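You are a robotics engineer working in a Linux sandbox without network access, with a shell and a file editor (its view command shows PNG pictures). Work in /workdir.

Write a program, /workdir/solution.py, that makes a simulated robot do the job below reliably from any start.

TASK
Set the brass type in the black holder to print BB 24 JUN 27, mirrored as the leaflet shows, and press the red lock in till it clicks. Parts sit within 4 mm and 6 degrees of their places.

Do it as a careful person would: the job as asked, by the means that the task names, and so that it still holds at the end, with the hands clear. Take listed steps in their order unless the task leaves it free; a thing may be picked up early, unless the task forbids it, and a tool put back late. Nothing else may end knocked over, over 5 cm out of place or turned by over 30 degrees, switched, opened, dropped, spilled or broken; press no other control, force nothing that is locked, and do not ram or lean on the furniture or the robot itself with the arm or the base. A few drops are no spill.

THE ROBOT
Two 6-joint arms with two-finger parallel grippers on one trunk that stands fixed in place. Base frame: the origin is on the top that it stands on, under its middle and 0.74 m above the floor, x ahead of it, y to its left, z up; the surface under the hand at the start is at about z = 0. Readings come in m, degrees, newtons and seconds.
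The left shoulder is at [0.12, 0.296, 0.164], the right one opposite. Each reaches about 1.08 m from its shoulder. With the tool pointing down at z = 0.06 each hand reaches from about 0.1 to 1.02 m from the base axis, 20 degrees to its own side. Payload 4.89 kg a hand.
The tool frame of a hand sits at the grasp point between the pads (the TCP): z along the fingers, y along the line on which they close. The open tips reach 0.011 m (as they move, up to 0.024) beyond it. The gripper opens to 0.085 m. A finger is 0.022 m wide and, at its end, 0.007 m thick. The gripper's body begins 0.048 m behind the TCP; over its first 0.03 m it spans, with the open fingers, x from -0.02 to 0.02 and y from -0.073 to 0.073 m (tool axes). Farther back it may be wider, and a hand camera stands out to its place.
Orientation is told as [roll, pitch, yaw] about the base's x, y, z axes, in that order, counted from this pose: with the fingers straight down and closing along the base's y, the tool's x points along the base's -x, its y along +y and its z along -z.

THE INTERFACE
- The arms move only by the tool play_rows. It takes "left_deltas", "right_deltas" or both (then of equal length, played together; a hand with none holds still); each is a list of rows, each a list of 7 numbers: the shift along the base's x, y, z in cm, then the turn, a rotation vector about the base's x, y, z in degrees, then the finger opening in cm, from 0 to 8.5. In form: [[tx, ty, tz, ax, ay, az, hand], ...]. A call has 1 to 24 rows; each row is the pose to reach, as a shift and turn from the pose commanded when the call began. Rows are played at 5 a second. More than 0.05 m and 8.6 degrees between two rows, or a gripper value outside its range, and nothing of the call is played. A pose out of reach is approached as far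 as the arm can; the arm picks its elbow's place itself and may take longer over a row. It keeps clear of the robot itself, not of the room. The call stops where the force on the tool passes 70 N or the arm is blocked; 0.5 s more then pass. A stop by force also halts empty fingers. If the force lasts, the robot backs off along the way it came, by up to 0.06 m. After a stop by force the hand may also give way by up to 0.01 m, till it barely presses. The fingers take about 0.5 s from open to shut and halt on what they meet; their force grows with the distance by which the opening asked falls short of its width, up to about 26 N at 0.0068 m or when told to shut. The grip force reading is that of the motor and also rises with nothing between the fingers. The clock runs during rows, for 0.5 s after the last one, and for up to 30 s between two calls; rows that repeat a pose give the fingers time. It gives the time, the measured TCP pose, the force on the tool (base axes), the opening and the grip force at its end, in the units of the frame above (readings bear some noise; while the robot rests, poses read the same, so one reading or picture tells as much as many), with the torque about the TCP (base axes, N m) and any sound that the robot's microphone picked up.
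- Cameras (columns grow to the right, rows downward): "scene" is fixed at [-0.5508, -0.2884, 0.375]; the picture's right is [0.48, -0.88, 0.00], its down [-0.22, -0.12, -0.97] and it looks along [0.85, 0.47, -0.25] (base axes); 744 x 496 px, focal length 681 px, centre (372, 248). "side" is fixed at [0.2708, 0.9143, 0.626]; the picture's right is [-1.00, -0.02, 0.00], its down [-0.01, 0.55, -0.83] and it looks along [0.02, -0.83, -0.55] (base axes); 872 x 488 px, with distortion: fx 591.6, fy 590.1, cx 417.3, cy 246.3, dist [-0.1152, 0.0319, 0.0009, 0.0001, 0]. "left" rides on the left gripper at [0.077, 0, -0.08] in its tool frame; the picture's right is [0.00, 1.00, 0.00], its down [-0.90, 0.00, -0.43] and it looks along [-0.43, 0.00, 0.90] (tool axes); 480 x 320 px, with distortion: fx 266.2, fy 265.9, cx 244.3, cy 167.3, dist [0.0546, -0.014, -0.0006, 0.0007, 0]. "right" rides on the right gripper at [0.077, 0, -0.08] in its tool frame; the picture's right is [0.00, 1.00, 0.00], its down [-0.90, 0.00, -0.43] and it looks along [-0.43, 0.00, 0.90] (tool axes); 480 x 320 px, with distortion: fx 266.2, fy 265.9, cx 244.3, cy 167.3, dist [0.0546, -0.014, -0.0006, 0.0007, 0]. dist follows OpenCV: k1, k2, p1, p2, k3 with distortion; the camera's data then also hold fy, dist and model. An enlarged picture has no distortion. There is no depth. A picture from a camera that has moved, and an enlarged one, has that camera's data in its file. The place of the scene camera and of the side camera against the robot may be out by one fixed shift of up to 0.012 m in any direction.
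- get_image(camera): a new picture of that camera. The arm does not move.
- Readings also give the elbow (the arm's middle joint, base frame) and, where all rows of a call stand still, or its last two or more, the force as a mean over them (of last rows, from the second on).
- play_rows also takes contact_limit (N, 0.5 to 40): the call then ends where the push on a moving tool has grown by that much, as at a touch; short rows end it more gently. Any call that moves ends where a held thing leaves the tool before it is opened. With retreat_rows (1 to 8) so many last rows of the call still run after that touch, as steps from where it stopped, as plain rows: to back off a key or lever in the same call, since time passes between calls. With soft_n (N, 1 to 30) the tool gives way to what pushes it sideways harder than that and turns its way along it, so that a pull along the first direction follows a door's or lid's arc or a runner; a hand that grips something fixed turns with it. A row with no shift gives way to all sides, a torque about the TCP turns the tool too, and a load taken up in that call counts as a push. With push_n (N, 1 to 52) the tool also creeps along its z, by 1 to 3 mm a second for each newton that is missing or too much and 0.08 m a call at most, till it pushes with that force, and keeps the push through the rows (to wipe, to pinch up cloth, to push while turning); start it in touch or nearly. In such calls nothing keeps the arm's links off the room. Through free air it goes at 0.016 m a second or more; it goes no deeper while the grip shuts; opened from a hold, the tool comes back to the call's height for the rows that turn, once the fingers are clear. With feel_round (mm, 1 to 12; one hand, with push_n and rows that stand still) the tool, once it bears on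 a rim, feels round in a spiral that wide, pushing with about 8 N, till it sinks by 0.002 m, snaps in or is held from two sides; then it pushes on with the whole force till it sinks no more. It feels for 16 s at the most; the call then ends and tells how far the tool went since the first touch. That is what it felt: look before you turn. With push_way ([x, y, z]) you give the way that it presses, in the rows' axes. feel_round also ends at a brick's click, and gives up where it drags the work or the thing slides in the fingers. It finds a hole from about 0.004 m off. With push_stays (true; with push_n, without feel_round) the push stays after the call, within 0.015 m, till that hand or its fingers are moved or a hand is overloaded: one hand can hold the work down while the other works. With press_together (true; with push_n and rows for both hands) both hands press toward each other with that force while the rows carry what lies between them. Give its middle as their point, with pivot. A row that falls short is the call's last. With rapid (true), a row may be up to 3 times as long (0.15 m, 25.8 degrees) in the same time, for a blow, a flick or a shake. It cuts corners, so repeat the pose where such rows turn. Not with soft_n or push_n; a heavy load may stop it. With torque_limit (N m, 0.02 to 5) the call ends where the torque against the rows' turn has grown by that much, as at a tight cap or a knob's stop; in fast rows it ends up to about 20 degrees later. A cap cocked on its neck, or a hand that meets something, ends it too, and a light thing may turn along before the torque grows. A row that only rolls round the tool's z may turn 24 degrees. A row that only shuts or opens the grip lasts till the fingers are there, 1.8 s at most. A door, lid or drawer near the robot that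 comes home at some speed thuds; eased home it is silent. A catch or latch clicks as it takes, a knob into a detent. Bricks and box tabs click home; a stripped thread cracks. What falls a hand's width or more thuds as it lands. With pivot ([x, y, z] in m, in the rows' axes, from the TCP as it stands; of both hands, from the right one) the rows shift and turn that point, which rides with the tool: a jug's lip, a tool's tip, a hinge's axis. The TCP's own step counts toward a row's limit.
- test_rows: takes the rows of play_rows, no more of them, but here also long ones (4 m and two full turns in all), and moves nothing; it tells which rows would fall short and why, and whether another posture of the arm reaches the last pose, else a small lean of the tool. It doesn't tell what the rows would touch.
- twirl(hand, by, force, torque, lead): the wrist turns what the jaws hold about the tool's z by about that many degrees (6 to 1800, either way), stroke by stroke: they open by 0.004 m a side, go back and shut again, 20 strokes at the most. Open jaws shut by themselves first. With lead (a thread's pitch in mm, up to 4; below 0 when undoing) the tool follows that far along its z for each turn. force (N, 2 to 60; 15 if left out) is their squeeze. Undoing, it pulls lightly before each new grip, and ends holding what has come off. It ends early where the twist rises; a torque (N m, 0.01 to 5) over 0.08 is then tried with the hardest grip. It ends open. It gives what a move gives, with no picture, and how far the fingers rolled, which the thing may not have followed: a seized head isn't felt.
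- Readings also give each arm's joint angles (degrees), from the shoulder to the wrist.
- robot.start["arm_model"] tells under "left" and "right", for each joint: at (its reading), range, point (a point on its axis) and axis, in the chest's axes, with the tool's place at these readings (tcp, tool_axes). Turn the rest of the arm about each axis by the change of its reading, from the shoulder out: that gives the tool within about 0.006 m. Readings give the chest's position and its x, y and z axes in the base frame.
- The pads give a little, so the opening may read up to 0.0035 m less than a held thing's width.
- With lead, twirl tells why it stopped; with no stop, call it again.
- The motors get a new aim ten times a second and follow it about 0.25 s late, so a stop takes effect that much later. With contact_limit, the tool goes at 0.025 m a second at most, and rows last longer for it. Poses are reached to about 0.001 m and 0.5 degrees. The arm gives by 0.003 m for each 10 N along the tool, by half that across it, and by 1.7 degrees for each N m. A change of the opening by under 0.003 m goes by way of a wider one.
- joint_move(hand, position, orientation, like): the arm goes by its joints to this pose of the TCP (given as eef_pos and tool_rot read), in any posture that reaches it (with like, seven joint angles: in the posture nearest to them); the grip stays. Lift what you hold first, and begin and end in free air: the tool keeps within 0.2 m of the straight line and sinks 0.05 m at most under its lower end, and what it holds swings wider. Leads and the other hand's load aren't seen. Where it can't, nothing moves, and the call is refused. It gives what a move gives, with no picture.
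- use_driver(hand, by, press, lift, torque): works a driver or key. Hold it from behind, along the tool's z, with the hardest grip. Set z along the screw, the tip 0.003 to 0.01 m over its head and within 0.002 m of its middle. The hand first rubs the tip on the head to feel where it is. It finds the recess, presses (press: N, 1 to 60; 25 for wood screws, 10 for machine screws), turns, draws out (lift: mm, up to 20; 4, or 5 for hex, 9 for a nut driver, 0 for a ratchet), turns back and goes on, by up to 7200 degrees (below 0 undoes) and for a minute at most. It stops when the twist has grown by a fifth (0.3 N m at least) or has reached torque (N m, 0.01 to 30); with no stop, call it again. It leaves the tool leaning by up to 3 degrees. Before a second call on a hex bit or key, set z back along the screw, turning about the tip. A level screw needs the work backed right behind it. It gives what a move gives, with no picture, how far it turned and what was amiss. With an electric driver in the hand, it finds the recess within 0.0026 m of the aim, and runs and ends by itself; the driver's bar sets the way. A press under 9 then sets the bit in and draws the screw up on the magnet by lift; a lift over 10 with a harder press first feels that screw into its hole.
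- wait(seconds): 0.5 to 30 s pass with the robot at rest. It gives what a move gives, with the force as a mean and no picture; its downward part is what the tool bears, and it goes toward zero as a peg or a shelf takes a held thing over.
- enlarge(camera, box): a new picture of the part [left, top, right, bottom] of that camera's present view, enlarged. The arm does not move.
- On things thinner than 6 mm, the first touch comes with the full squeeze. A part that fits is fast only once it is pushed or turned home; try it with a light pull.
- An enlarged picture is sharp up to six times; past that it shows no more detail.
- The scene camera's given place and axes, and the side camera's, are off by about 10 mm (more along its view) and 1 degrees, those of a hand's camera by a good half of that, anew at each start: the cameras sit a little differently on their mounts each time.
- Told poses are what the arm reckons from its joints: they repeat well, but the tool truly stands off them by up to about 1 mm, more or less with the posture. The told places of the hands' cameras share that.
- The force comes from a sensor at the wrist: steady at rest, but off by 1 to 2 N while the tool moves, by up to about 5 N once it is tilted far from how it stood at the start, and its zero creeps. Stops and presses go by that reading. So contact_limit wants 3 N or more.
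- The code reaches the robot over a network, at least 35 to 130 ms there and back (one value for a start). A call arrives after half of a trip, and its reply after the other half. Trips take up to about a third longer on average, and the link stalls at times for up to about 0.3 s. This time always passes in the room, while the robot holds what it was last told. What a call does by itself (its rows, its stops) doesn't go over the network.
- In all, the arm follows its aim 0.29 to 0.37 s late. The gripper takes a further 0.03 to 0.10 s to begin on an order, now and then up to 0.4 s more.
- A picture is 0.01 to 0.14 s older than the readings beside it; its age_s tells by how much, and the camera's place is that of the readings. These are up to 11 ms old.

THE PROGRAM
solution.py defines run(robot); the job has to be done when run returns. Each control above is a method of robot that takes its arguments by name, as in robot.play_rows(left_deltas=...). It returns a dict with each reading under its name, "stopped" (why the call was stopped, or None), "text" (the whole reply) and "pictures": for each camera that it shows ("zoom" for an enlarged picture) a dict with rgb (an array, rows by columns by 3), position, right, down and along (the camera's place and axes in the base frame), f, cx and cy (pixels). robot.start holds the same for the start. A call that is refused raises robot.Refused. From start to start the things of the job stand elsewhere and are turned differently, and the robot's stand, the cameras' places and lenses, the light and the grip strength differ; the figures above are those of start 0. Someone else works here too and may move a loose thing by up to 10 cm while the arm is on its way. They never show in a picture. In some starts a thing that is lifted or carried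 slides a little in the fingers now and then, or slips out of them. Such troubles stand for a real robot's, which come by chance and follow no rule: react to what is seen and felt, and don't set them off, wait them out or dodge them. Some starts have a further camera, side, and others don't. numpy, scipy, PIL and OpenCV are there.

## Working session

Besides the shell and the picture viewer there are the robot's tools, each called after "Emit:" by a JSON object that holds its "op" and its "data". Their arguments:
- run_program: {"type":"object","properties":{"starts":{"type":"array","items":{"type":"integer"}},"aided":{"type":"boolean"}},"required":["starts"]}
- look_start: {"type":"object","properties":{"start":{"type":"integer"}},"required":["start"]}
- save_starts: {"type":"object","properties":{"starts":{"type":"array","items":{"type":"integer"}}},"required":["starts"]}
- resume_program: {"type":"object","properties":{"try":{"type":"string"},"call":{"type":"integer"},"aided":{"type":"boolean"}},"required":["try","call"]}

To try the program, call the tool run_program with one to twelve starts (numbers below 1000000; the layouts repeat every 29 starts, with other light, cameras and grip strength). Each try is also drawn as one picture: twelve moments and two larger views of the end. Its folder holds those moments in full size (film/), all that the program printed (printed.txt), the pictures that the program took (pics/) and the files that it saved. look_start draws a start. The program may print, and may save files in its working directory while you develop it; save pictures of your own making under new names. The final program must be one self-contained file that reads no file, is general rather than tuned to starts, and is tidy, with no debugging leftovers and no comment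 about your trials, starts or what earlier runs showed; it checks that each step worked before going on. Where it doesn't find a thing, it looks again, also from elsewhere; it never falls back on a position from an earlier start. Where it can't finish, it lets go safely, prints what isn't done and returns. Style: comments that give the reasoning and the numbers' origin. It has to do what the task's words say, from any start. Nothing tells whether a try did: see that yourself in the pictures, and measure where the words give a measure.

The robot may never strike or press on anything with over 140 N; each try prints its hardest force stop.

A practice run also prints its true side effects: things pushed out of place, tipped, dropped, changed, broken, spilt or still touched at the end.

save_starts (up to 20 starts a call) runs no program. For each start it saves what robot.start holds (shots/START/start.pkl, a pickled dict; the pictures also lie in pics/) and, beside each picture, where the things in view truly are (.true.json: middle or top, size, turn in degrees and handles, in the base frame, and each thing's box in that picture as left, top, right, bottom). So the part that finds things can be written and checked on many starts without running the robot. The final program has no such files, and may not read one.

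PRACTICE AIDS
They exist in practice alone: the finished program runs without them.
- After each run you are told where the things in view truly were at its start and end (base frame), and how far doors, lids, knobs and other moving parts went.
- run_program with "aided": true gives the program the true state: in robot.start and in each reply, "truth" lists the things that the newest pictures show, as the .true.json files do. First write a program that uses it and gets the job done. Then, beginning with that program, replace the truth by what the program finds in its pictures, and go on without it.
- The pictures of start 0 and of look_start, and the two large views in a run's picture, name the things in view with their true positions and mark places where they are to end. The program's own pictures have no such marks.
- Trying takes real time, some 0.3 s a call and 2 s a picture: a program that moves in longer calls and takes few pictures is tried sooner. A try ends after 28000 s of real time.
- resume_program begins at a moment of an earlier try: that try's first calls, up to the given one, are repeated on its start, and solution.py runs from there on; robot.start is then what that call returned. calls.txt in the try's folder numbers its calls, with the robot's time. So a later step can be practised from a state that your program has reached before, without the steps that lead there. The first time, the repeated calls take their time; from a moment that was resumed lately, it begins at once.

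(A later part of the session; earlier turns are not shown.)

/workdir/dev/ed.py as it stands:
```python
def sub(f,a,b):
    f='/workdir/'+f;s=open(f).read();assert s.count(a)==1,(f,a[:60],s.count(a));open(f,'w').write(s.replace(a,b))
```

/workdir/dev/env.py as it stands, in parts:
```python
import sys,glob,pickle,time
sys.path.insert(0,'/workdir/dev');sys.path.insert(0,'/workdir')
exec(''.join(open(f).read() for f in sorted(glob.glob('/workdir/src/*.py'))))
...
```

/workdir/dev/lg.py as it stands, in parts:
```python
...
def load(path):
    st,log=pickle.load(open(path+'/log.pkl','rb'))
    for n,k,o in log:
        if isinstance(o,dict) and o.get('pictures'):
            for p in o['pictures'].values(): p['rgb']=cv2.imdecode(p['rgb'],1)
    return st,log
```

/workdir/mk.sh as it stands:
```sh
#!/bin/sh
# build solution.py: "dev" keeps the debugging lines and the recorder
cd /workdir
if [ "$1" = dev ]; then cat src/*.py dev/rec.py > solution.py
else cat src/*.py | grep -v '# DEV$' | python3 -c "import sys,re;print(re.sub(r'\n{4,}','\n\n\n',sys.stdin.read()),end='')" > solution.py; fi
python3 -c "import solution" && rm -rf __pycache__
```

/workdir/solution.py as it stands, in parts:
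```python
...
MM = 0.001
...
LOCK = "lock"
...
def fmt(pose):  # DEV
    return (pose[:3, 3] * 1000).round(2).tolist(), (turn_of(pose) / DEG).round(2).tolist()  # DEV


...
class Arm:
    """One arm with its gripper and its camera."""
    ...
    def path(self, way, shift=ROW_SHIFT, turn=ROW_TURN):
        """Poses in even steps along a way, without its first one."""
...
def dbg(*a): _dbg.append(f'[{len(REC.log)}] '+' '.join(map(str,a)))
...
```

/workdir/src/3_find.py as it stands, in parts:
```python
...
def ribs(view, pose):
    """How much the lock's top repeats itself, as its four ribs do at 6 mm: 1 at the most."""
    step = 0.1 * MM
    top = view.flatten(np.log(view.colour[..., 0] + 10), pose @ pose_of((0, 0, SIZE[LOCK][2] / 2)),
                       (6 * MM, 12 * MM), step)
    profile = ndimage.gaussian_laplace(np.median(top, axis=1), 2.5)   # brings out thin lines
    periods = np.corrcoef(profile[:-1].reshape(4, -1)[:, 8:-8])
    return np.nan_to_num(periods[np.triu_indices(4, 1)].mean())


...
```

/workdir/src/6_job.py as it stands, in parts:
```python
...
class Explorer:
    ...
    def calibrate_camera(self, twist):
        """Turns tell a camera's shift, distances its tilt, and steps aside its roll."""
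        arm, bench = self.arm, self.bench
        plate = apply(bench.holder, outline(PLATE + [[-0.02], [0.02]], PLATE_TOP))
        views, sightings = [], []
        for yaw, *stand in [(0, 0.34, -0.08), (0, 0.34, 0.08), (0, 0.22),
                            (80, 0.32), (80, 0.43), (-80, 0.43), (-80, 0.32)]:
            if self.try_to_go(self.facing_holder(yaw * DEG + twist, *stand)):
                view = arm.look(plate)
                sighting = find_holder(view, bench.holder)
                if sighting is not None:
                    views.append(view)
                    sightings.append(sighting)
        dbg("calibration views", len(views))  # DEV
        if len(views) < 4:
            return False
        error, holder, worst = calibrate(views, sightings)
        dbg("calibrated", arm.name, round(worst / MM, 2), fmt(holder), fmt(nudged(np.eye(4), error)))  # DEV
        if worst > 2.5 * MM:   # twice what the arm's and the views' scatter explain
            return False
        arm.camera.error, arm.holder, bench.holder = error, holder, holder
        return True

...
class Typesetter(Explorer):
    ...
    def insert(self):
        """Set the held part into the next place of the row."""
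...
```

Emit:
{"op": "run_program", "data": {"starts": [15,17,21,22,23,24,25,26,27,28]}}

```text
start 15: the program ran to its end; ended at 520 s after 388 calls; force stops 0; side effects: none; picture: runs/027_start15/film.png
truly, at the start (base frame, m): figure seven type slug middle [0.252, 0.03, 0.013], turned -84.0 degrees; figure two type slug middle [0.424, 0.041, 0.013], turned 109.0 degrees; june type slug middle [0.241, -0.071, 0.013], turned 74.0 degrees; figure four type slug middle [0.429, 0.116, 0.013], turned 95.0 degrees; figure two type slug middle [0.457, 0.268, 0.013], turned 78.0 degrees; best before type slug middle [0.472, -0.166, 0.013], turned 79.0 degrees; type lock middle [0.204, -0.235, 0.017], turned 158.0 degrees; figure three type slug middle [0.36, 0.27, 0.018], turned -92.0 degrees; january type slug middle [0.36, -0.315, 0.018], turned -87.0 degrees; figure tray middle [0.325, 0.27, 0.006], turned -90.0 degrees; leaflet middle [0.619, -0.042, 0.133], turned -85.0 degrees; figure five type slug middle [0.29, 0.335, 0.018], turned -88.0 degrees; word tray middle [0.325, -0.27, 0.006], turned -90.0 degrees; july type slug middle [0.29, -0.225, 0.018], turned -88.0 degrees
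truly, at the end (base frame, m): figure seven type slug middle [0.325, 0.073, 0.029], turned -90.0 degrees; figure two type slug middle [0.325, 0.056, 0.029], turned -90.0 degrees; june type slug middle [0.325, 0.026, 0.029], turned -90.0 degrees; figure four type slug middle [0.325, -0.005, 0.029], turned -90.0 degrees; figure two type slug middle [0.325, -0.021, 0.029], turned -90.0 degrees; best before type slug middle [0.325, -0.045, 0.029], turned -90.0 degrees; type lock middle [0.325, -0.071, 0.033], turned -90.0 degrees; figure five type slug middle [0.29, 0.335, 0.018], turned -88.0 degrees; january type slug middle [0.36, -0.315, 0.018], turned -87.0 degrees; figure three type slug middle [0.36, 0.27, 0.018], turned -92.0 degrees
Trying again: 4 slipped out of the fingers.
Trying again: BB slipped out of the fingers.
The holder prints BB 24 JUN 27 and the lock has clicked.
calls 388 cpu 24.6 time 519.5

start 17: the program ran to its end; ended at 424 s after 386 calls; force stops 0; side effects: none; picture: runs/027_start17/film.png
truly, at the start (base frame, m): figure seven type slug middle [0.147, 0.062, 0.013], turned -173.0 degrees; figure two type slug middle [0.468, 0.154, 0.013], turned 22.0 degrees; june type slug middle [0.09, -0.23, 0.013], turned 96.0 degrees; figure four type slug middle [0.556, 0.354, 0.013], turned 172.0 degrees; figure two type slug middle [0.226, 0.114, 0.013], turned 164.0 degrees; best before type slug middle [0.389, -0.055, 0.018], turned -104.0 degrees; type lock middle [0.416, 0.2, 0.017], turned -165.0 degrees; leaflet middle [0.607, 0.103, 0.133], turned -93.0 degrees; january type slug middle [0.401, -0.189, 0.018], turned -91.0 degrees; word tray middle [0.369, -0.142, 0.006], turned -94.0 degrees; july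 type slug middle [0.337, -0.095, 0.018], turned -92.0 degrees; figure three type slug middle [0.36, 0.37, 0.018], turned -92.0 degrees
truly, at the end (base frame, m): figure seven type slug middle [0.325, 0.173, 0.029], turned -90.0 degrees; figure two type slug middle [0.325, 0.08, 0.029], turned -90.0 degrees; june type slug middle [0.325, 0.126, 0.029], turned -90.0 degrees; figure four type slug middle [0.325, 0.096, 0.029], turned -90.0 degrees; figure two type slug middle [0.325, 0.156, 0.029], turned -90.0 degrees; best before type slug middle [0.325, 0.056, 0.029], turned -90.0 degrees; type lock middle [0.325, 0.029, 0.033], turned 90.0 degrees; figure five type slug middle [0.29, 0.435, 0.018], turned -88.0 degrees; figure three type slug middle [0.36, 0.37, 0.018], turned -92.0 degrees; figure tray middle [0.325, 0.37, 0.006], turned -90.0 degrees
Trying again: 7 is not seen in the fingers as it was taken.
Trying again: 7 slipped out of the fingers.
The holder prints BB 24 JUN 27 and the lock has clicked.
calls 386 cpu 23.5 time 423.6

start 21: the program ran to its end; ended at 315 s after 305 calls; force stops 0; side effects: none; picture: runs/027_start21/film.png
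truly, at the start (base frame, m): figure seven type slug middle [0.382, -0.068, 0.013], turned 168.0 degrees; figure two type slug middle [0.147, -0.151, 0.013], turned -1.0 degrees; june type slug middle [0.399, -0.127, 0.013], turned 118.0 degrees; figure four type slug middle [0.145, 0.053, 0.018], turned -120.0 degrees; figure two type slug middle [0.296, 0.313, 0.013], turned -107.0 degrees; best before type slug middle [0.232, -0.182, 0.013], turned 63.0 degrees; type lock middle [0.148, -0.207, 0.017], turned -25.0 degrees; leaflet middle [0.586, 0.021, 0.133], turned -87.0 degrees; january type slug middle [0.36, -0.415, 0.018], turned -87.0 degrees; word tray middle [0.325, -0.37, 0.006], turned -90.0 degrees; july type slug middle [0.29, -0.325, 0.018], turned -88.0 degrees
truly, at the end (base frame, m): figure seven type slug middle [0.325, -0.027, 0.029], turned -90.0 degrees; figure two type slug middle [0.325, -0.044, 0.029], turned -90.0 degrees; june type slug middle [0.325, -0.074, 0.029], turned -90.0 degrees; figure four type slug middle [0.325, -0.104, 0.029], turned -90.0 degrees; figure two type slug middle [0.325, -0.12, 0.029], turned -90.0 degrees; best before type slug middle [0.325, -0.144, 0.029], turned -90.0 degrees; type lock middle [0.325, -0.171, 0.033], turned 90.0 degrees; january type slug middle [0.36, -0.415, 0.018], turned -87.0 degrees; word tray middle [0.325, -0.37, 0.006], turned -90.0 degrees; july type slug middle [0.29, -0.325, 0.018], turned -88.0 degrees
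The holder prints BB 24 JUN 27 and the lock has clicked.
calls 305 cpu 18.4 time 315.1

start 22: the program ran to its end; ended at 536 s after 506 calls; force stops 0; side effects: none; picture: runs/027_start22/film.png
truly, at the start (base frame, m): figure seven type slug middle [0.153, 0.25, 0.013], turned 14.0 degrees; figure two type slug middle [0.228, 0.136, 0.013], turned -101.0 degrees; june type slug middle [0.19, -0.167, 0.013], turned 158.0 degrees; figure four type slug middle [0.282, 0.346, 0.018], turned -124.0 degrees; figure two type slug middle [0.209, -0.019, 0.013], turned -82.0 degrees; best before type slug middle [0.47, 0.044, 0.013], turned -114.0 degrees; type lock middle [0.46, 0.098, 0.017], turned -158.0 degrees; leaflet middle [0.621, 0.081, 0.133], turned -84.0 degrees; january type slug middle [0.36, -0.265, 0.018], turned -87.0 degrees; word tray middle [0.325, -0.22, 0.006], turned -90.0 degrees; july type slug middle [0.29, -0.175, 0.018], turned -88.0 degrees; figure three type slug middle [0.365, 0.353, 0.018], turned -91.0 degrees
truly, at the end (base frame, m): figure seven type slug middle [0.325, 0.123, 0.029], turned -90.0 degrees; figure two type slug middle [0.325, 0.106, 0.029], turned -90.0 degrees; june type slug middle [0.325, 0.076, 0.029], turned -90.0 degrees; figure four type slug middle [0.325, 0.046, 0.029], turned -90.0 degrees; figure two type slug middle [0.325, 0.029, 0.029], turned -90.0 degrees; best before type slug middle [0.325, 0.006, 0.029], turned -90.0 degrees; type lock middle [0.325, -0.021, 0.033], turned 90.0 degrees; figure five type slug middle [0.294, 0.417, 0.018], turned -87.0 degrees; figure three type slug middle [0.365, 0.353, 0.018], turned -91.0 degrees; figure tray middle [0.33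, 0.353, 0.006], turned -89.0 degrees
  c /= stddev[:, None]
  c /= stddev[None, :]
Trying again: BB slipped out of the fingers.
Trying again: BB is no longer where it was seen.
Trying again: BB slipped out of the fingers.
Trying again: lock slipped out of the fingers.
The holder prints BB 24 JUN 27 and the lock has clicked.
calls 506 cpu 29.6 time 535.9

start 23: the program ran to its end; ended at 301 s after 291 calls; force stops 0; side effects: none; picture: runs/027_start23/film.png
truly, at the start (base frame, m): figure seven type slug middle [0.145, 0.131, 0.018], turned 57.0 degrees; figure two type slug middle [0.159, -0.037, 0.013], turned -82.0 degrees; june type slug middle [0.168, -0.248, 0.018], turned 48.0 degrees; figure four type slug middle [0.392, -0.036, 0.013], turned 169.0 degrees; figure two type slug middle [0.429, 0.17, 0.013], turned 65.0 degrees; best before type slug middle [0.38, -0.219, 0.013], turned 12.0 degrees; type lock middle [0.218, -0.009, 0.017], turned -44.0 degrees; leaflet middle [0.618, -0.085, 0.133], turned -100.0 degrees; figure three type slug middle [0.246, 0.196, 0.018], turned -116.0 degrees; figure five type slug middle [0.208, 0.283, 0.018], turned -112.0 degrees
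truly, at the end (base frame, m): figure seven type slug middle [0.325, 0.073, 0.029], turned -90.0 degrees; figure two type slug middle [0.325, -0.02, 0.029], turned -90.0 degrees; june type slug middle [0.325, 0.026, 0.029], turned -90.0 degrees; figure four type slug middle [0.325, -0.004, 0.029], turned -90.0 degrees; figure two type slug middle [0.325, 0.056, 0.029], turned -90.0 degrees; best before type slug middle [0.325, -0.044, 0.029], turned -90.0 degrees; type lock middle [0.325, -0.071, 0.033], turned 90.0 degrees
The holder prints BB 24 JUN 27 and the lock has clicked.
calls 291 cpu 18.2 time 301.1

start 24: the program ran to its end; ended at 360 s after 427 calls; force stops 0; side effects: none; picture: runs/027_start24/film.png
truly, at the start (base frame, m): figure seven type slug middle [0.173, 0.145, 0.013], turned -30.0 degrees; figure two type slug middle [0.198, 0.297, 0.018], turned 148.0 degrees; june type slug middle [0.396, -0.243, 0.018], turned 111.0 degrees; figure four type slug middle [0.35, 0.324, 0.018], turned 52.0 degrees; figure two type slug middle [0.441, 0.22, 0.013], turned 106.0 degrees; best before type slug middle [0.154, -0.296, 0.013], turned 1.0 degrees; type lock middle [0.229, 0.076, 0.017], turned -91.0 degrees; leaflet middle [0.617, 0.078, 0.133], turned -82.0 degrees; figure three type slug middle [0.311, 0.303, 0.018], turned -115.0 degrees; figure tray middle [0.279, 0.317, 0.006], turned -113.0 degrees; january type slug middle [0.386, -0.322, 0.018], turned -77.0 degrees; figure five type slug middle [0.272, 0.391, 0.018], turned -111.0 degrees; word tray middle [0.344, -0.284, 0.006], turned -80.0 degrees; july type slug middle [0.302, -0.246, 0.018], turned -78.0 degrees
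truly, at the end (base frame, m): figure seven type slug middle [0.325, 0.073, 0.029], turned -90.0 degrees; figure two type slug middle [0.325, -0.02, 0.029], turned -90.0 degrees; june type slug middle [0.325, 0.026, 0.029], turned -90.0 degrees; figure four type slug middle [0.325, -0.004, 0.029], turned -90.0 degrees; figure two type slug middle [0.325, 0.056, 0.029], turned -90.0 degrees; best before type slug middle [0.325, -0.044, 0.029], turned -90.0 degrees; type lock middle [0.325, -0.071, 0.033], turned 90.0 degrees; figure five type slug middle [0.272, 0.391, 0.018], turned -111.0 degrees; january type slug middle [0.386, -0.322, 0.018], turned -77.0 degrees; figure three type slug middle [0.311, 0.303, 0.018], turned -115.0 degrees; figure tray middle [0.279, 0.317, 0.006], turned -113.0 degrees
The holder prints BB 24 JUN 27 and the lock has clicked.
calls 427 cpu 25.1 time 359.9

start 25: the program ran to its end; ended at 333 s after 304 calls; force stops 0; side effects: none; picture: runs/027_start25/film.png
truly, at the start (base frame, m): figure seven type slug middle [0.402, 0.174, 0.013], turned -10.0 degrees; figure two type slug middle [0.164, 0.21, 0.013], turned 64.0 degrees; june type slug middle [0.476, -0.123, 0.013], turned -34.0 degrees; figure four type slug middle [0.45, 0.167, 0.013], turned 70.0 degrees; figure two type slug middle [0.164, 0.051, 0.013], turned 173.0 degrees; best before type slug middle [0.428, 0.09, 0.013], turned -170.0 degrees; type lock middle [0.237, 0.215, 0.017], turned -126.0 degrees; leaflet middle [0.64, 0.13, 0.133], turned -90.0 degrees; january type slug middle [0.36, -0.215, 0.018], turned -87.0 degrees; word tray middle [0.325, -0.17, 0.006], turned -90.0 degrees; july type slug middle [0.29,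 -0.125, 0.018], turned -88.0 degrees; figure three type slug middle [0.36, 0.37, 0.018], turned -92.0 degrees; figure tray middle [0.325, 0.37, 0.006], turned -90.0 degrees
truly, at the end (base frame, m): figure seven type slug middle [0.325, 0.173, 0.029], turned -90.0 degrees; figure two type slug middle [0.325, 0.156, 0.029], turned -90.0 degrees; june type slug middle [0.325, 0.126, 0.029], turned -90.0 degrees; figure four type slug middle [0.325, 0.096, 0.029], turned -90.0 degrees; figure two type slug middle [0.325, 0.079, 0.029], turned -90.0 degrees; best before type slug middle [0.325, 0.056, 0.029], turned -90.0 degrees; type lock middle [0.325, 0.029, 0.033], turned 90.0 degrees; figure five type slug middle [0.29, 0.435, 0.018], turned -88.0 degrees; figure three type slug middle [0.36, 0.37, 0.018], turned -92.0 degrees; figure tray middle [0.325, 0.37, 0.006], turned -90.0 degrees
  c /= stddev[:, None]
Trying again: 7 is no longer where it was seen.
The holder prints BB 24 JUN 27 and the lock has clicked.
calls 304 cpu 19.8 time 333.1

start 26: the program ran to its end; ended at 346 s after 372 calls; force stops 0; side effects: none; picture: runs/027_start26/film.png
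truly, at the start (base frame, m): figure seven type slug middle [0.394, 0.308, 0.013], turned -133.0 degrees; figure two type slug middle [0.4, 0.464, 0.013], turned 25.0 degrees; june type slug middle [0.133, -0.17, 0.013], turned 29.0 degrees; figure four type slug middle [0.292, 0.384, 0.018], turned -135.0 degrees; figure two type slug middle [0.388, 0.112, 0.013], turned -149.0 degrees; best before type slug middle [0.107, -0.232, 0.013], turned -149.0 degrees; type lock middle [0.198, -0.06, 0.017], turned 136.0 degrees; leaflet middle [0.54, 0.134, 0.133], turned -89.0 degrees; figure three type slug middle [0.286, 0.289, 0.018], turned -100.0 degrees; figure tray middle [0.252, 0.294, 0.006], turned -98.0 degrees; figure five type slug middle [0.225, 0.363, 0.018], turned -96.0 degrees; january type slug middle [0.31, -0.265, 0.018], turned -87.0 degrees; word tray middle [0.275, -0.22, 0.006], turned -90.0 degrees; july type slug middle [0.24, -0.175, 0.018], turned -88.0 degrees
truly, at the end (base frame, m): figure seven type slug middle [0.275, 0.123, 0.029], turned -90.0 degrees; figure two type slug middle [0.275, 0.03, 0.029], turned -90.0 degrees; june type slug middle [0.275, 0.076, 0.029], turned -90.0 degrees; figure four type slug middle [0.275, 0.046, 0.029], turned -90.0 degrees; figure two type slug middle [0.275, 0.106, 0.029], turned -90.0 degrees; best before type slug middle [0.275, 0.006, 0.029], turned -90.0 degrees; type lock middle [0.275, -0.021, 0.033], turned -90.0 degrees; figure five type slug middle [0.225, 0.363, 0.018], turned -96.0 degrees; figure three type slug middle [0.286, 0.289, 0.018], turned -100.0 degrees
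Trying again: BB slipped out of the fingers.
The holder prints BB 24 JUN 27 and the lock has clicked.
calls 372 cpu 21.3 time 345.6

start 27: the program ran to its end; ended at 327 s after 264 calls; force stops 0; side effects: none; picture: runs/027_start27/film.png
truly, at the start (base frame, m): figure seven type slug middle [0.224, -0.09, 0.013], turned 135.0 degrees; figure two type slug middle [0.436, 0.029, 0.013], turned 62.0 degrees; june type slug middle [0.248, 0.038, 0.013], turned 29.0 degrees; figure four type slug middle [0.222, 0.116, 0.013], turned -102.0 degrees; figure two type slug middle [0.14, 0.017, 0.013], turned 71.0 degrees; best before type slug middle [0.229, -0.026, 0.013], turned 14.0 degrees; type lock middle [0.469, -0.1, 0.017], turned -164.0 degrees; leaflet middle [0.634, -0.087, 0.133], turned -84.0 degrees; figure three type slug middle [0.36, 0.27, 0.018], turned -92.0 degrees; january type slug middle [0.36, -0.315, 0.018], turned -87.0 degrees; figure tray middle [0.325, 0.27, 0.006], turned -90.0 degrees; word tray middle [0.325, -0.27, 0.006], turned -90.0 degrees
truly, at the end (base frame, m): figure seven type slug middle [0.325, 0.073, 0.029], turned -90.0 degrees; figure two type slug middle [0.325, 0.056, 0.029], turned -90.0 degrees; june type slug middle [0.325, 0.026, 0.029], turned -90.0 degrees; figure four type slug middle [0.325, -0.004, 0.029], turned -90.0 degrees; figure two type slug middle [0.325, -0.02, 0.029], turned -90.0 degrees; best before type slug middle [0.325, -0.044, 0.029], turned -90.0 degrees; type lock middle [0.325, -0.071, 0.033], turned 90.0 degrees; figure five type slug middle [0.29, 0.335, 0.018], turned -88.0 degrees; january type slug middle [0.36, -0.315, 0.018], turned -87.0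 degrees; figure three type slug middle [0.36, 0.27, 0.018], turned -92.0 degrees
The holder prints BB 24 JUN 27 and the lock has clicked.
calls 264 cpu 17.1 time 327.2

start 28: the program ran to its end; ended at 363 s after 376 calls; force stops 0; side effects: none; picture: runs/027_start28/film.png
truly, at the start (base frame, m): figure seven type slug middle [0.04, -0.21, 0.013], turned -66.0 degrees; figure two type slug middle [0.11, 0.072, 0.013], turned -23.0 degrees; june type slug middle [0.328, -0.077, 0.013], turned 118.0 degrees; figure four type slug middle [0.28, 0.116, 0.018], turned -138.0 degrees; figure two type slug middle [0.288, 0.017, 0.013], turned 136.0 degrees; best before type slug middle [0.297, -0.158, 0.013], turned -93.0 degrees; type lock middle [0.348, -0.233, 0.017], turned 62.0 degrees; leaflet middle [0.506, 0.036, 0.133], turned -100.0 degrees; january type slug middle [0.26, -0.365, 0.018], turned -87.0 degrees; word tray middle [0.225, -0.32, 0.006], turned -90.0 degrees; july type slug middle [0.19, -0.275, 0.018], turned -88.0 degrees
truly, at the end (base frame, m): figure two type slug middle [0.225, -0.07, 0.029], turned -90.0 degrees; june type slug middle [0.225, -0.024, 0.029], turned -90.0 degrees; figure four type slug middle [0.225, -0.054, 0.029], turned -90.0 degrees; figure two type slug middle [0.225, 0.006, 0.029], turned -90.0 degrees; best before type slug middle [0.225, -0.094, 0.029], turned -90.0 degrees; type lock middle [0.225, -0.121, 0.033], turned -90.0 degrees; january type slug middle [0.26, -0.365, 0.018], turned -87.0 degrees
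Trying again: 7 is no longer where it was seen.
The holder prints BB 24 JUN 27 and the lock has clicked.
calls 376 cpu 21.1 time 363.1
```

```bash
cd /workdir; ls runs | tail -3; tail -22 runs/027_start28/dev.txt | cut -c1-150; grep -B6 -A10 "not seen in" runs/027_start17/dev.txt | cut -c1-170; grep -h "calibrat" runs/02[67]_start*/dev.txt | awk '{printf "%s ", $4} END {print ""}'
```

```text
027_start26
027_start27
027_start28
[347]   refind lock 0.82 0.94 ([-0.92, -0.46, -2.65], [0.29, 0.18, -0.32])
[350]   refind lock 0.87 0.99 ([0.43, 0.31, -0.76], [0.15, 0.13, -0.0])
[350]   beside ([0.42, -0.22, -0.94], [0.1, 0.02, -0.14]) z 0.1
[356]   refind lock 0.88 0.79 ([-0.91, 0.72, -0.7], [0.29, 0.59, -0.17])
[357]   holder 0.98 ([0.19, 0.39, -0.23], [-0.01, 0.0, 0.04]) held ([4.3, 0.72, 28.75], [-0.29, 0.59, 0.17])
[360] ['heard: snap']
[360]   down ([-0.36, -0.05, -0.05], [0.01, 0.19, -0.2]) [-0.3 -0.9 -0.2] True
[367]   refind 7 0.94 0.86 ([-0.16, -0.1, 0.4], [-0.03, 0.27, 0.3])
[367]   at 7 ([-0.16, -0.1, 0.4], [-0.03, 0.27, 0.3]) 357.4
[368]   refind 2 0.93 0.84 ([0.2, 0.19, 0.51], [0.08, -0.05, 0.6])
[368]   at 2 ([0.2, 0.19, 0.51], [0.08, -0.05, 0.6]) 357.4
[369]   refind JUN 0.93 0.87 ([-0.38, 0.54, -0.1], [0.36, -0.04, 0.16])
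[369]   at JUN ([-0.38, 0.54, -0.1], [0.36, -0.04, 0.16]) 357.4
[370]   refind 4 0.94 0.85 ([-0.36, -0.35, 0.47], [0.05, 0.07, -0.17])
[370]   at 4 ([-0.36, -0.35, 0.47], [0.05, 0.07, -0.17]) 357.4
[371]   refind 2 0.94 0.81 ([-0.26, -0.1, 0.01], [0.22, 0.03, -0.53])
[371]   at 2 ([-0.26, -0.1, 0.01], [0.22, 0.03, -0.53]) 357.4
[372]   refind BB 0.93 0.95 ([-0.32, -0.06, 0.01], [0.4, 0.08, -0.26])
[372]   at BB ([-0.32, -0.06, 0.01], [0.4, 0.08, -0.26]) 357.4
[373]   refind lock 0.77 0.93 ([-0.08, 0.22, 0.2], [-0.22, -0.3, -0.84])
[373]   at lock ([-0.08, 0.22, 0.2], [-0.22, -0.3, -0.84]) 357.4
[376] The holder prints BB 24 JUN 27 and the lock has clicked.
[87]   unread []
[88] pick 7 left 0 0 0.028 3
[91]   refind 7 0.94 1.0 ([0.72, -1.88, -3.79], [0.26, 0.23, -0.17])
[94]   refind 7 0.87 0.97 ([0.52, -0.28, -0.37], [0.13, -0.08, 0.13])
[94]   beside ([0.33, 0.36, -0.25], [0.11, -0.11, -0.07]) z 0.7
[99]   refind 7 score 0.42 4
[99] Trying again: 7 is not seen in the fingers as it was taken.
[100] Trying again: 7 slipped out of the fingers.
[102] search ['7']
[107]   unread [(False, [320.0, 159.0])]
[129]   fallen 7 7 [0.43, 0.43, 0.44, 0.75, 0.76]
[129]   evidence [0.0, 0.0, 0.97, 0.44, 0.0, 0.0, 0.97, 0.41] 0.97
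[129]   fallen 7 ([323.02, 165.45, 34.74], [-46.67, 46.87, -79.09]) [0.87 0.01 0.5 ]
[133]   refind 7 score 0.5 4
[134] pick 7 left 1 45 0.016 3
[136]   refind 7 0.88 0.81 ([0.36, -3.33, 1.11], [0.04, -1.25, -0.47])
[139]   refind 7 0.83 0.52 ([-0.34, 1.07, -1.44], [-0.14, -0.09, 1.57])
7 0.8 7 0.72 6 0.51 7 0.52 7 0.87 7 1.22 7 1.12 7 0.51 6 0.34 6 0.81 7 0.45 7 1.1 7 0.5 7 0.52 7 0.6 6 1.02 7 0.59 7 0.7 7 0.55 7 0.77 7 0.99 7 0.49 7 0.53 7 0.98 7 0.87 7 0.62 7 0.64 7 0.67 7 0.58 7 0.58 7 0.6 7 0.65 7 0.57 7 0.88 7 1.8 7 1.39 6 1.01 7 1.6 6 0.55 7 1.1 
```

View /workdir/runs/027_start28/film.png

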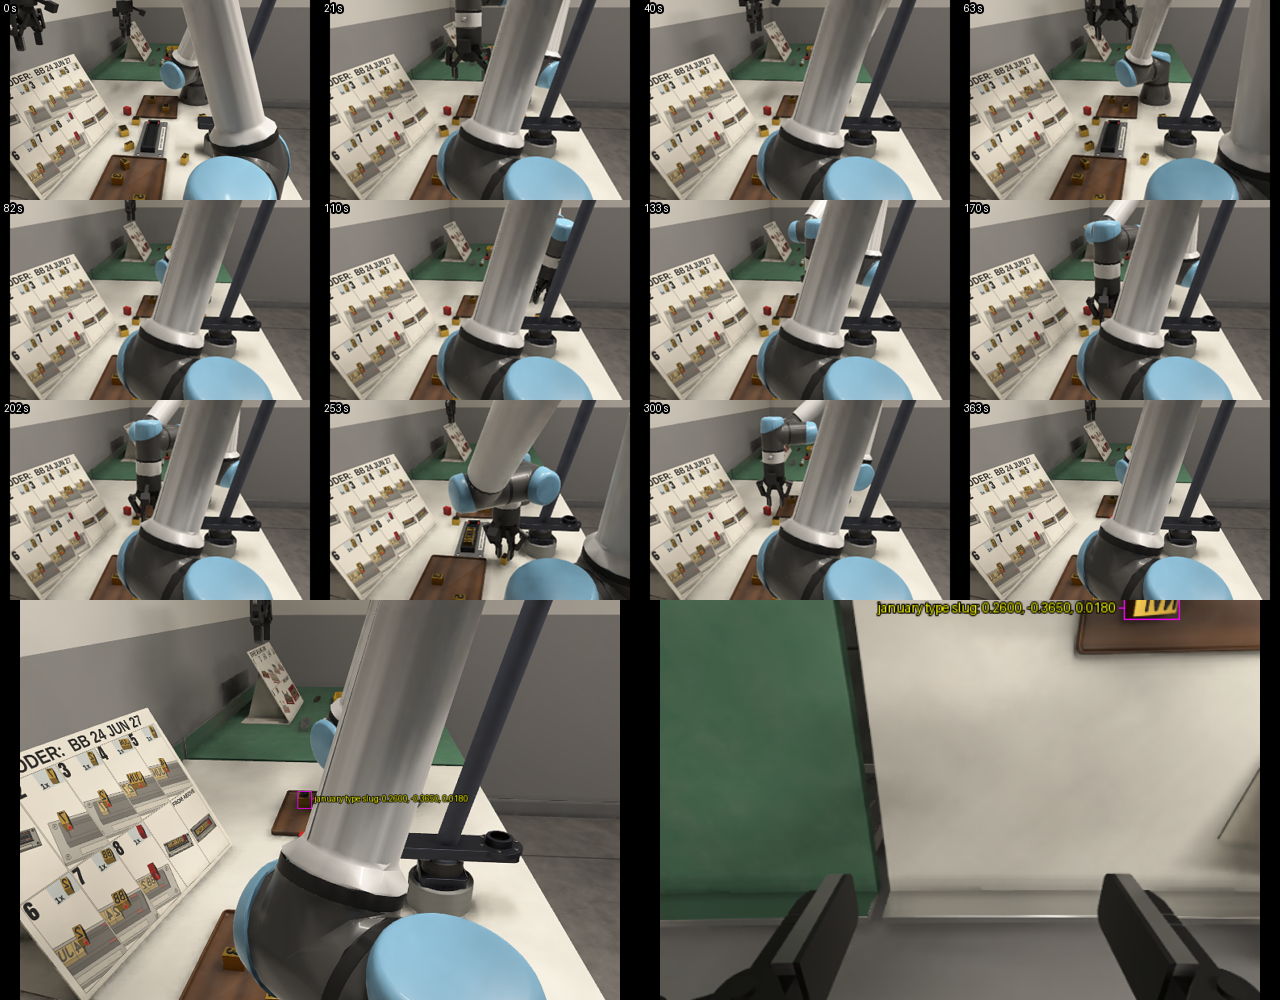

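```bash
cd /workdir; cat > /tmp/e.py <<'E'
import sys;sys.path.insert(0,'/workdir/dev')
from ed import sub
sub('src/3_find.py','''    periods = np.corrcoef(profile[:-1].reshape(4, -1)[:, 8:-8])
    return np.nan_to_num(periods[np.triu_indices(4, 1)].mean())
''','''    periods = profile[:-1].reshape(4, -1)[:, 8:-8]
    periods -= periods.mean(axis=1, keepdims=True)
    periods /= np.linalg.norm(periods, axis=1, keepdims=True) + 1e-9
    return (periods @ periods.T)[np.triu_indices(4, 1)].mean()
''')
sub('src/6_job.py','if worst > 2.5 * MM:   # twice','if worst > 3 * MM:   # twice')
E
python3 /tmp/e.py
cat > dev/chaos.py <<'E'

# ---- development only: let go of parts in mid-carry ----
class CH: left=4; rng=None; on=False; kinds={}
_rows=Arm.rows; _play=Arm.play
def _crows(self,poses):
    out=_rows(self,poses)
    if CH.on:
        CH.on=False; r=out[self.name+'_deltas']; n=len(r)
        j=int(n*CH.rng.random()**0.5); r+=[list(r[-1]) for _ in range(4)]
        for k in range(j,min(j+3,n+1)): r[k][6]=5.0
        dbg('CHAOS',self.load.kind,j,n,fmt(poses[min(j,n-1)])[0])
    return out
def _cplay(self,poses,**o):
    if CH.rng is None: CH.rng=np.random.default_rng(int(self.robot.start['pictures']['left']['rgb'].sum()))
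    if self.load and not o and 3<len(poses)<=20 and CH.left and self.aim[2,3]>0.08:
        k=self.load.kind
        if CH.kinds.get(k,0)<1+(k==LOCK) and CH.rng.random()<{'7':.25,'2':.2,'JUN':.4,'4':.4,'BB':.6,LOCK:.9}[k]:
            CH.on=True; CH.left-=1; CH.kinds[k]=CH.kinds.get(k,0)+1
    return _play(self,poses,**o)
Arm.rows=_crows; Arm.play=_cplay
_p0=_print
def _print(*a):
    if not str(a[0]).startswith('Trying'): _p0(*a)
E
./mk.sh dev; cat dev/chaos.py >> solution.py; cat > dev/tr.sh <<'E'
#!/bin/sh
# troubles of a run, in short
for d in /workdir/runs/$1_start*; do echo "$(basename $d): $(grep -h 'Trying\|Giving\|could not\|Not done\|Error' $d/dev.txt | sed 's/Trying again: //; s/ out of the fingers//; s/is no longer where it was seen/gone/' | tr '\n' ' ' | cut -c1-${2:-600})"; done
E
chmod +x dev/tr.sh
```

```text
(no output)
```

Emit:
{"op": "run_program", "data": {"starts": [29,30,31,32,33,34,35,36]}}

```text
start 29: the program ran to its end; ended at 572 s after 498 calls; force stops 0; side effects: none; picture: runs/028_start29/film.png
truly, at the start (base frame, m): figure seven type slug middle [0.443, 0.42, 0.013], turned -11.0 degrees; figure two type slug middle [0.393, 0.058, 0.013], turned 21.0 degrees; june type slug middle [0.161, -0.105, 0.013], turned 28.0 degrees; figure four type slug middle [0.066, 0.122, 0.013], turned 112.0 degrees; figure two type slug middle [0.219, 0.083, 0.013], turned -107.0 degrees; best before type slug middle [0.481, -0.217, 0.013], turned -19.0 degrees; type lock middle [0.205, 0.035, 0.017], turned -59.0 degrees; leaflet middle [0.595, 0.078, 0.133], turned -106.0 degrees; figure three type slug middle [0.36, 0.27, 0.018], turned -92.0 degrees; figure five type slug middle [0.29, 0.335, 0.018], turned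 -88.0 degrees; figure tray middle [0.325, 0.27, 0.006], turned -90.0 degrees; july type slug middle [0.29, -0.225, 0.018], turned -88.0 degrees; word tray middle [0.325, -0.27, 0.006], turned -90.0 degrees; january type slug middle [0.36, -0.315, 0.018], turned -87.0 degrees
truly, at the end (base frame, m): figure seven type slug middle [0.325, 0.072, 0.029], turned -90.0 degrees; figure two type slug middle [0.325, 0.056, 0.029], turned -90.0 degrees; june type slug middle [0.325, 0.026, 0.029], turned -90.0 degrees; figure four type slug middle [0.325, -0.004, 0.029], turned -90.0 degrees; figure two type slug middle [0.325, -0.021, 0.029], turned -90.0 degrees; best before type slug middle [0.325, -0.044, 0.029], turned -90.0 degrees; type lock middle [0.325, -0.071, 0.033], turned 90.0 degrees; figure five type slug middle [0.29, 0.335, 0.018], turned -88.0 degrees; january type slug middle [0.36, -0.315, 0.018], turned -87.0 degrees
The holder prints BB 24 JUN 27 and the lock has clicked.
calls 498 cpu 31.4 time 572.1

start 30: the program ran to its end; ended at 953 s after 870 calls; force stops 0; side effects: none; picture: runs/028_start30/film.png
truly, at the start (base frame, m): figure seven type slug middle [0.371, -0.131, 0.013], turned -165.0 degrees; figure two type slug middle [0.14, 0.104, 0.013], turned 155.0 degrees; june type slug middle [0.109, -0.048, 0.013], turned 132.0 degrees; figure four type slug middle [0.083, 0.117, 0.013], turned -155.0 degrees; figure two type slug middle [0.365, 0.002, 0.013], turned 76.0 degrees; best before type slug middle [0.358, -0.073, 0.013], turned -122.0 degrees; type lock middle [0.074, -0.115, 0.017], turned 1.0 degrees; leaflet middle [0.511, 0.065, 0.133], turned -93.0 degrees; january type slug middle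 [0.31, -0.365, 0.018], turned -87.0 degrees; figure three type slug middle [0.31, 0.22, 0.018], turned -92.0 degrees; word tray middle [0.275, -0.32, 0.006], turned -90.0 degrees; july type slug middle [0.24, -0.275, 0.018], turned -88.0 degrees; figure tray middle [0.275, 0.22, 0.006], turned -90.0 degrees
truly, at the end (base frame, m): figure seven type slug middle [0.275, 0.023, 0.029], turned -90.0 degrees; figure two type slug middle [0.275, -0.071, 0.029], turned -90.0 degrees; june type slug middle [0.275, -0.024, 0.029], turned -90.0 degrees; figure four type slug middle [0.275, -0.054, 0.029], turned -90.0 degrees; figure two type slug middle [0.275, 0.006, 0.029], turned -90.0 degrees; best before type slug middle [0.275, -0.094, 0.029], turned -90.0 degrees; type lock middle [0.275, -0.121, 0.033], turned 90.0 degrees; january type slug middle [0.31, -0.365, 0.018], turned -87.0 degrees; word tray middle [0.275, -0.32, 0.006], turned -90.0 degrees
The holder prints BB 24 JUN 27 and the lock has clicked.
calls 870 cpu 52.4 time 953.0

start 31: the program ran to its end; ended at 1076 s after 941 calls; force stops 0; side effects: none; picture: runs/028_start31/film.png
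truly, at the start (base frame, m): figure seven type slug middle [0.21, 0.143, 0.013], turned 19.0 degrees; figure two type slug middle [0.416, 0.144, 0.013], turned -109.0 degrees; june type slug middle [0.332, -0.201, 0.018], turned 88.0 degrees; figure four type slug middle [0.184, 0.334, 0.013], turned -158.0 degrees; figure two type slug middle [0.387, 0.31, 0.018], turned 131.0 degrees; best before type slug middle [0.215, -0.165, 0.013], turned 174.0 degrees; type lock middle [0.429, 0.027, 0.017], turned -137.0 degrees; leaflet middle [0.632, 0.1, 0.133], turned -82.0 degrees; january type slug middle [0.418, -0.2, 0.018], turned -76.0 degrees; word tray middle [0.375, -0.163, 0.006], turned -79.0 degrees; july type slug middle [0.332, -0.125, 0.018], turned -77.0 degrees; figure three type slug middle [0.417, 0.365, 0.018], turned -88.0 degrees; figure tray middle [0.383, 0.362, 0.006], turned -86.0 degrees; figure five type slug middle [0.343, 0.424, 0.018], turned -84.0 degrees
truly, at the end (base frame, m): figure seven type slug middle [0.325, 0.173, 0.029], turned -90.0 degrees; figure two type slug middle [0.325, 0.156, 0.029], turned -90.0 degrees; june type slug middle [0.325, 0.126, 0.029], turned -90.0 degrees; figure four type slug middle [0.325, 0.096, 0.029], turned -90.0 degrees; figure two type slug middle [0.325, 0.079, 0.029], turned -90.0 degrees; best before type slug middle [0.325, 0.056, 0.029], turned -90.0 degrees; type lock middle [0.325, 0.029, 0.033], turned 90.0 degrees; figure five type slug middle [0.343, 0.424, 0.018], turned -84.0 degrees; figure three type slug middle [0.417, 0.365, 0.018], turned -88.0 degrees; figure tray middle [0.383, 0.362, 0.006], turned -86.0 degrees
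The holder prints BB 24 JUN 27 and the lock has clicked.
calls 941 cpu 47.1 time 1076.3

start 32: the program ran to its end; ended at 780 s after 679 calls; force stops 0; side effects: none; picture: runs/028_start32/film.png
truly, at the start (base frame, m): figure seven type slug middle [0.442, 0.348, 0.013], turned -152.0 degrees; figure two type slug middle [0.435, 0.135, 0.013], turned -97.0 degrees; june type slug middle [0.443, 0.054, 0.013], turned 53.0 degrees; figure four type slug middle [0.191, 0.287, 0.018], turned 148.0 degrees; figure two type slug middle [0.196, 0.041, 0.013], turned -179.0 degrees; best before type slug middle [0.099, -0.2, 0.013], turned 47.0 degrees; type lock middle [0.144, 0.001, 0.017], turned -174.0 degrees; figure three type slug middle [0.297, 0.347, 0.018], turned -114.0 degrees; leaflet middle [0.607, 0.2, 0.133], turned -95.0 degrees; figure five type slug middle [0.257, 0.433, 0.018], turned -110.0 degrees; figure tray middle [0.264, 0.36, 0.006], turned -112.0 degrees; january type slug middle [0.36, -0.215, 0.018], turned -87.0 degrees; july type slug middle [0.29, -0.125, 0.018], turned -88.0 degrees; word tray middle [0.325, -0.17, 0.006], turned -90.0 degrees
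truly, at the end (base frame, m): figure seven type slug middle [0.325, 0.173, 0.029], turned -90.0 degrees; figure two type slug middle [0.325, 0.156, 0.029], turned -90.0 degrees; june type slug middle [0.325, 0.126, 0.029], turned -90.0 degrees; figure four type slug middle [0.325, 0.096, 0.029], turned -90.0 degrees; figure two type slug middle [0.325, 0.08, 0.029], turned -90.0 degrees; best before type slug middle [0.325, 0.056, 0.029], turned -90.0 degrees; type lock middle [0.325, 0.029, 0.033], turned 90.0 degrees; figure five type slug middle [0.257, 0.433, 0.018], turned -110.0 degrees; figure three type slug middle [0.297, 0.347, 0.018], turned -114.0 degrees; figure tray middle [0.264, 0.36, 0.006], turned -112.0 degrees
The holder prints BB 24 JUN 27 and the lock has clicked.
calls 679 cpu 38.5 time 779.8

start 33: the program ran to its end; ended at 726 s after 736 calls; force stops 0; side effects: none; picture: runs/028_start33/film.png
truly, at the start (base frame, m): figure seven type slug middle [0.338, 0.103, 0.013], turned -142.0 degrees; figure two type slug middle [0.385, 0.206, 0.018], turned -54.0 degrees; june type slug middle [0.187, -0.069, 0.013], turned -83.0 degrees; figure four type slug middle [0.397, 0.06, 0.013], turned 131.0 degrees; figure two type slug middle [0.083, -0.044, 0.013], turned -96.0 degrees; best before type slug middle [0.094, -0.174, 0.013], turned -117.0 degrees; type lock middle [0.137, -0.027, 0.017], turned 22.0 degrees; leaflet middle [0.555, -0.109, 0.133], turned -97.0 degrees; figure three type slug middle [0.364, 0.253, 0.018], turned -93.0 degrees; figure tray middle [0.329, 0.254, 0.006], turned -91.0 degrees; january type slug middle [0.36, -0.365, 0.018], turned -87.0 degrees; figure five type slug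 middle [0.296, 0.32, 0.018], turned -89.0 degrees
truly, at the end (base frame, m): figure seven type slug middle [0.325, 0.023, 0.029], turned -90.0 degrees; figure two type slug middle [0.325, 0.006, 0.029], turned -90.0 degrees; june type slug middle [0.325, -0.024, 0.029], turned -89.0 degrees; figure four type slug middle [0.325, -0.054, 0.029], turned -90.0 degrees; figure two type slug middle [0.325, -0.071, 0.029], turned -90.0 degrees; best before type slug middle [0.325, -0.094, 0.029], turned -90.0 degrees; type lock middle [0.325, -0.121, 0.033], turned -90.0 degrees; january type slug middle [0.36, -0.365, 0.018], turned -87.0 degrees; figure five type slug middle [0.296, 0.32, 0.018], turned -89.0 degrees; word tray middle [0.325, -0.32, 0.006], turned -90.0 degrees
The holder prints BB 24 JUN 27 and the lock has clicked.
calls 736 cpu 34.7 time 726.5

start 34: the program ran to its end; ended at 391 s after 352 calls; force stops 0; side effects: none; picture: runs/028_start34/film.png
truly, at the start (base frame, m): figure seven type slug middle [0.149, -0.048, 0.013], turned -86.0 degrees; figure two type slug middle [0.209, 0.01, 0.013], turned -175.0 degrees; june type slug middle [0.165, -0.182, 0.013], turned 135.0 degrees; figure four type slug middle [0.437, 0.077, 0.013], turned 153.0 degrees; figure two type slug middle [0.434, -0.029, 0.013], turned 80.0 degrees; best before type slug middle [0.445, -0.175, 0.013], turned 133.0 degrees; type lock middle [0.14, 0.072, 0.017], turned 63.0 degrees; leaflet middle [0.602, 0.068, 0.133], turned -97.0 degrees; january type slug middle [0.36, -0.265, 0.018], turned -87.0 degrees; figure three type slug middle [0.36, 0.32, 0.018], turned -92.0 degrees; word tray middle [0.325, -0.22, 0.006], turned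 -90.0 degrees; figure tray middle [0.325, 0.32, 0.006], turned -90.0 degrees
truly, at the end (base frame, m): figure seven type slug middle [0.325, 0.123, 0.029], turned -90.0 degrees; figure two type slug middle [0.325, 0.106, 0.029], turned -90.0 degrees; june type slug middle [0.325, 0.076, 0.029], turned -90.0 degrees; figure four type slug middle [0.325, 0.046, 0.029], turned -90.0 degrees; figure two type slug middle [0.325, 0.03, 0.029], turned -90.0 degrees; best before type slug middle [0.328, 0.003, 0.035], turned -83.0 degrees; type lock middle [0.14, 0.072, 0.017], turned 63.0 degrees; figure three type slug middle [0.36, 0.32, 0.018], turned -92.0 degrees; figure tray middle [0.325, 0.32, 0.006], turned -90.0 degrees
Giving up: BB could not be found.
Not done: still to be set are BB, lock.
calls 352 cpu 25.1 time 391.4

start 35: the program ran to its end; ended at 547 s after 442 calls; force stops 0; side effects: none; picture: runs/028_start35/film.png
truly, at the start (base frame, m): figure seven type slug middle [0.539, 0.083, 0.013], turned -114.0 degrees; figure two type slug middle [0.369, 0.097, 0.018], turned -86.0 degrees; june type slug middle [0.083, -0.142, 0.013], turned -26.0 degrees; figure four type slug middle [0.209, -0.136, 0.013], turned -154.0 degrees; figure two type slug middle [0.191, 0.085, 0.013], turned 142.0 degrees; best before type slug middle [0.186, 0.032, 0.013], turned -177.0 degrees; type lock middle [0.258, -0.128, 0.017], turned -110.0 degrees; leaflet middle [0.594, -0.221, 0.133], turned -82.0 degrees; january type slug middle [0.36, -0.415, 0.018], turned -87.0 degrees; word tray middle [0.325, -0.37, 0.006], turned -90.0 degrees; july type slug middle [0.29, -0.325, 0.018], turned -88.0 degrees; figure three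 type slug middle [0.36, 0.17, 0.018], turned -92.0 degrees; figure tray middle [0.325, 0.17, 0.006], turned -90.0 degrees; figure five type slug middle [0.29, 0.235, 0.018], turned -88.0 degrees
truly, at the end (base frame, m): figure seven type slug middle [0.325, -0.027, 0.029], turned -90.0 degrees; figure two type slug middle [0.325, -0.044, 0.029], turned -90.0 degrees; june type slug middle [0.325, -0.074, 0.029], turned -90.0 degrees; figure four type slug middle [0.325, -0.104, 0.029], turned -90.0 degrees; figure two type slug middle [0.325, -0.121, 0.029], turned -90.0 degrees; best before type slug middle [0.325, -0.144, 0.029], turned -90.0 degrees; type lock middle [0.325, -0.171, 0.033], turned 90.0 degrees; january type slug middle [0.36, -0.415, 0.018], turned -87.0 degrees; word tray middle [0.325, -0.37, 0.006], turned -90.0 degrees; july type slug middle [0.29, -0.325, 0.018], turned -88.0 degrees
The holder prints BB 24 JUN 27 and the lock has clicked.
calls 442 cpu 27.9 time 547.2

start 36: the program ran to its end; ended at 642 s after 650 calls; force stops 0; side effects: none; picture: runs/028_start36/film.png
truly, at the start (base frame, m): figure seven type slug middle [0.22, -0.093, 0.013], turned -74.0 degrees; figure two type slug middle [0.485, 0.383, 0.013], turned -132.0 degrees; june type slug middle [0.107, -0.069, 0.013], turned -72.0 degrees; figure four type slug middle [0.157, -0.026, 0.013], turned -9.0 degrees; figure two type slug middle [0.422, -0.054, 0.013], turned -117.0 degrees; best before type slug middle [0.245, -0.357, 0.013], turned 151.0 degrees; type lock middle [0.422, 0.047, 0.017], turned -132.0 degrees; leaflet middle [0.596, 0.103, 0.133], turned -78.0 degrees; january type slug middle [0.386, -0.329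, 0.018], turned -67.0 degrees; figure three type slug middle [0.36, 0.27, 0.018], turned -92.0 degrees; word tray middle [0.338, -0.299, 0.006], turned -70.0 degrees; july type slug middle [0.289, -0.269, 0.018], turned -68.0 degrees; figure tray middle [0.325, 0.27, 0.006], turned -90.0 degrees; figure five type slug middle [0.29, 0.335, 0.018], turned -88.0 degrees
truly, at the end (base frame, m): figure seven type slug middle [0.325, 0.073, 0.029], turned -90.0 degrees; figure two type slug middle [0.325, -0.021, 0.029], turned -90.0 degrees; june type slug middle [0.325, 0.026, 0.029], turned -90.0 degrees; figure four type slug middle [0.325, -0.004, 0.029], turned -90.0 degrees; figure two type slug middle [0.325, 0.056, 0.029], turned -90.0 degrees; best before type slug middle [0.325, -0.044, 0.029], turned -90.0 degrees; type lock middle [0.325, -0.071, 0.033], turned 90.0 degrees; january type slug middle [0.381, -0.329, 0.018], turned -68.0 degrees; figure five type slug middle [0.29, 0.335, 0.018], turned -88.0 degrees; word tray middle [0.336, -0.298, 0.006], turned -70.0 degrees; figure three type slug middle [0.36, 0.27, 0.018], turned -92.0 degrees
The holder prints BB 24 JUN 27 and the lock has clicked.
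calls 650 cpu 34.5 time 642.0
```

```bash
cd /workdir; dev/tr.sh 028
```

```text
028_start29: [98] 7 slipped. [159] JUN slipped. [232] JUN slipped. [280] JUN gone. [366] 4 slipped. [382] 4 gone. 
028_start30: [93] 7 gone. [109] 7 slipped. [218] 2 slipped. [273] JUN slipped. [352] 2 slipped. [372] 2 gone. [426] BB slipped. [531] BB slipped. [575] BB gone. [702] BB gone. [823] lock slipped. 
028_start31: [96] 7 slipped. [195] 2 slipped. [416] 4 slipped. [476] 4 slipped. [731] 4 slipped. [834] BB slipped. [863] BB slipped. 
028_start32: [115] 2 slipped. [129] 2 gone. [150] 2 slipped. [209] 2 slipped. [263] 2 slipped. [310] 2 slipped. [388] JUN slipped. [507] 4 slipped. [599] BB slipped. 
028_start33: [91] 7 gone. [164] 4 slipped. [202] 4 gone. [313] BB slipped. [380] lock slipped. [463] lock slipped. [621] lock slipped. 
028_start34: [138] JUN slipped. [226] BB slipped. [349] Giving up: BB could not be found. [352] Not done: still to be set are BB, lock. 
028_start35: [92] 7 gone. [109] 7 slipped. [141] 7 gone. [232] JUN slipped. 
028_start36: [135] JUN slipped. [240] JUN gone. [414] BB slipped. [468] lock slipped. [538] lock slipped. 
```

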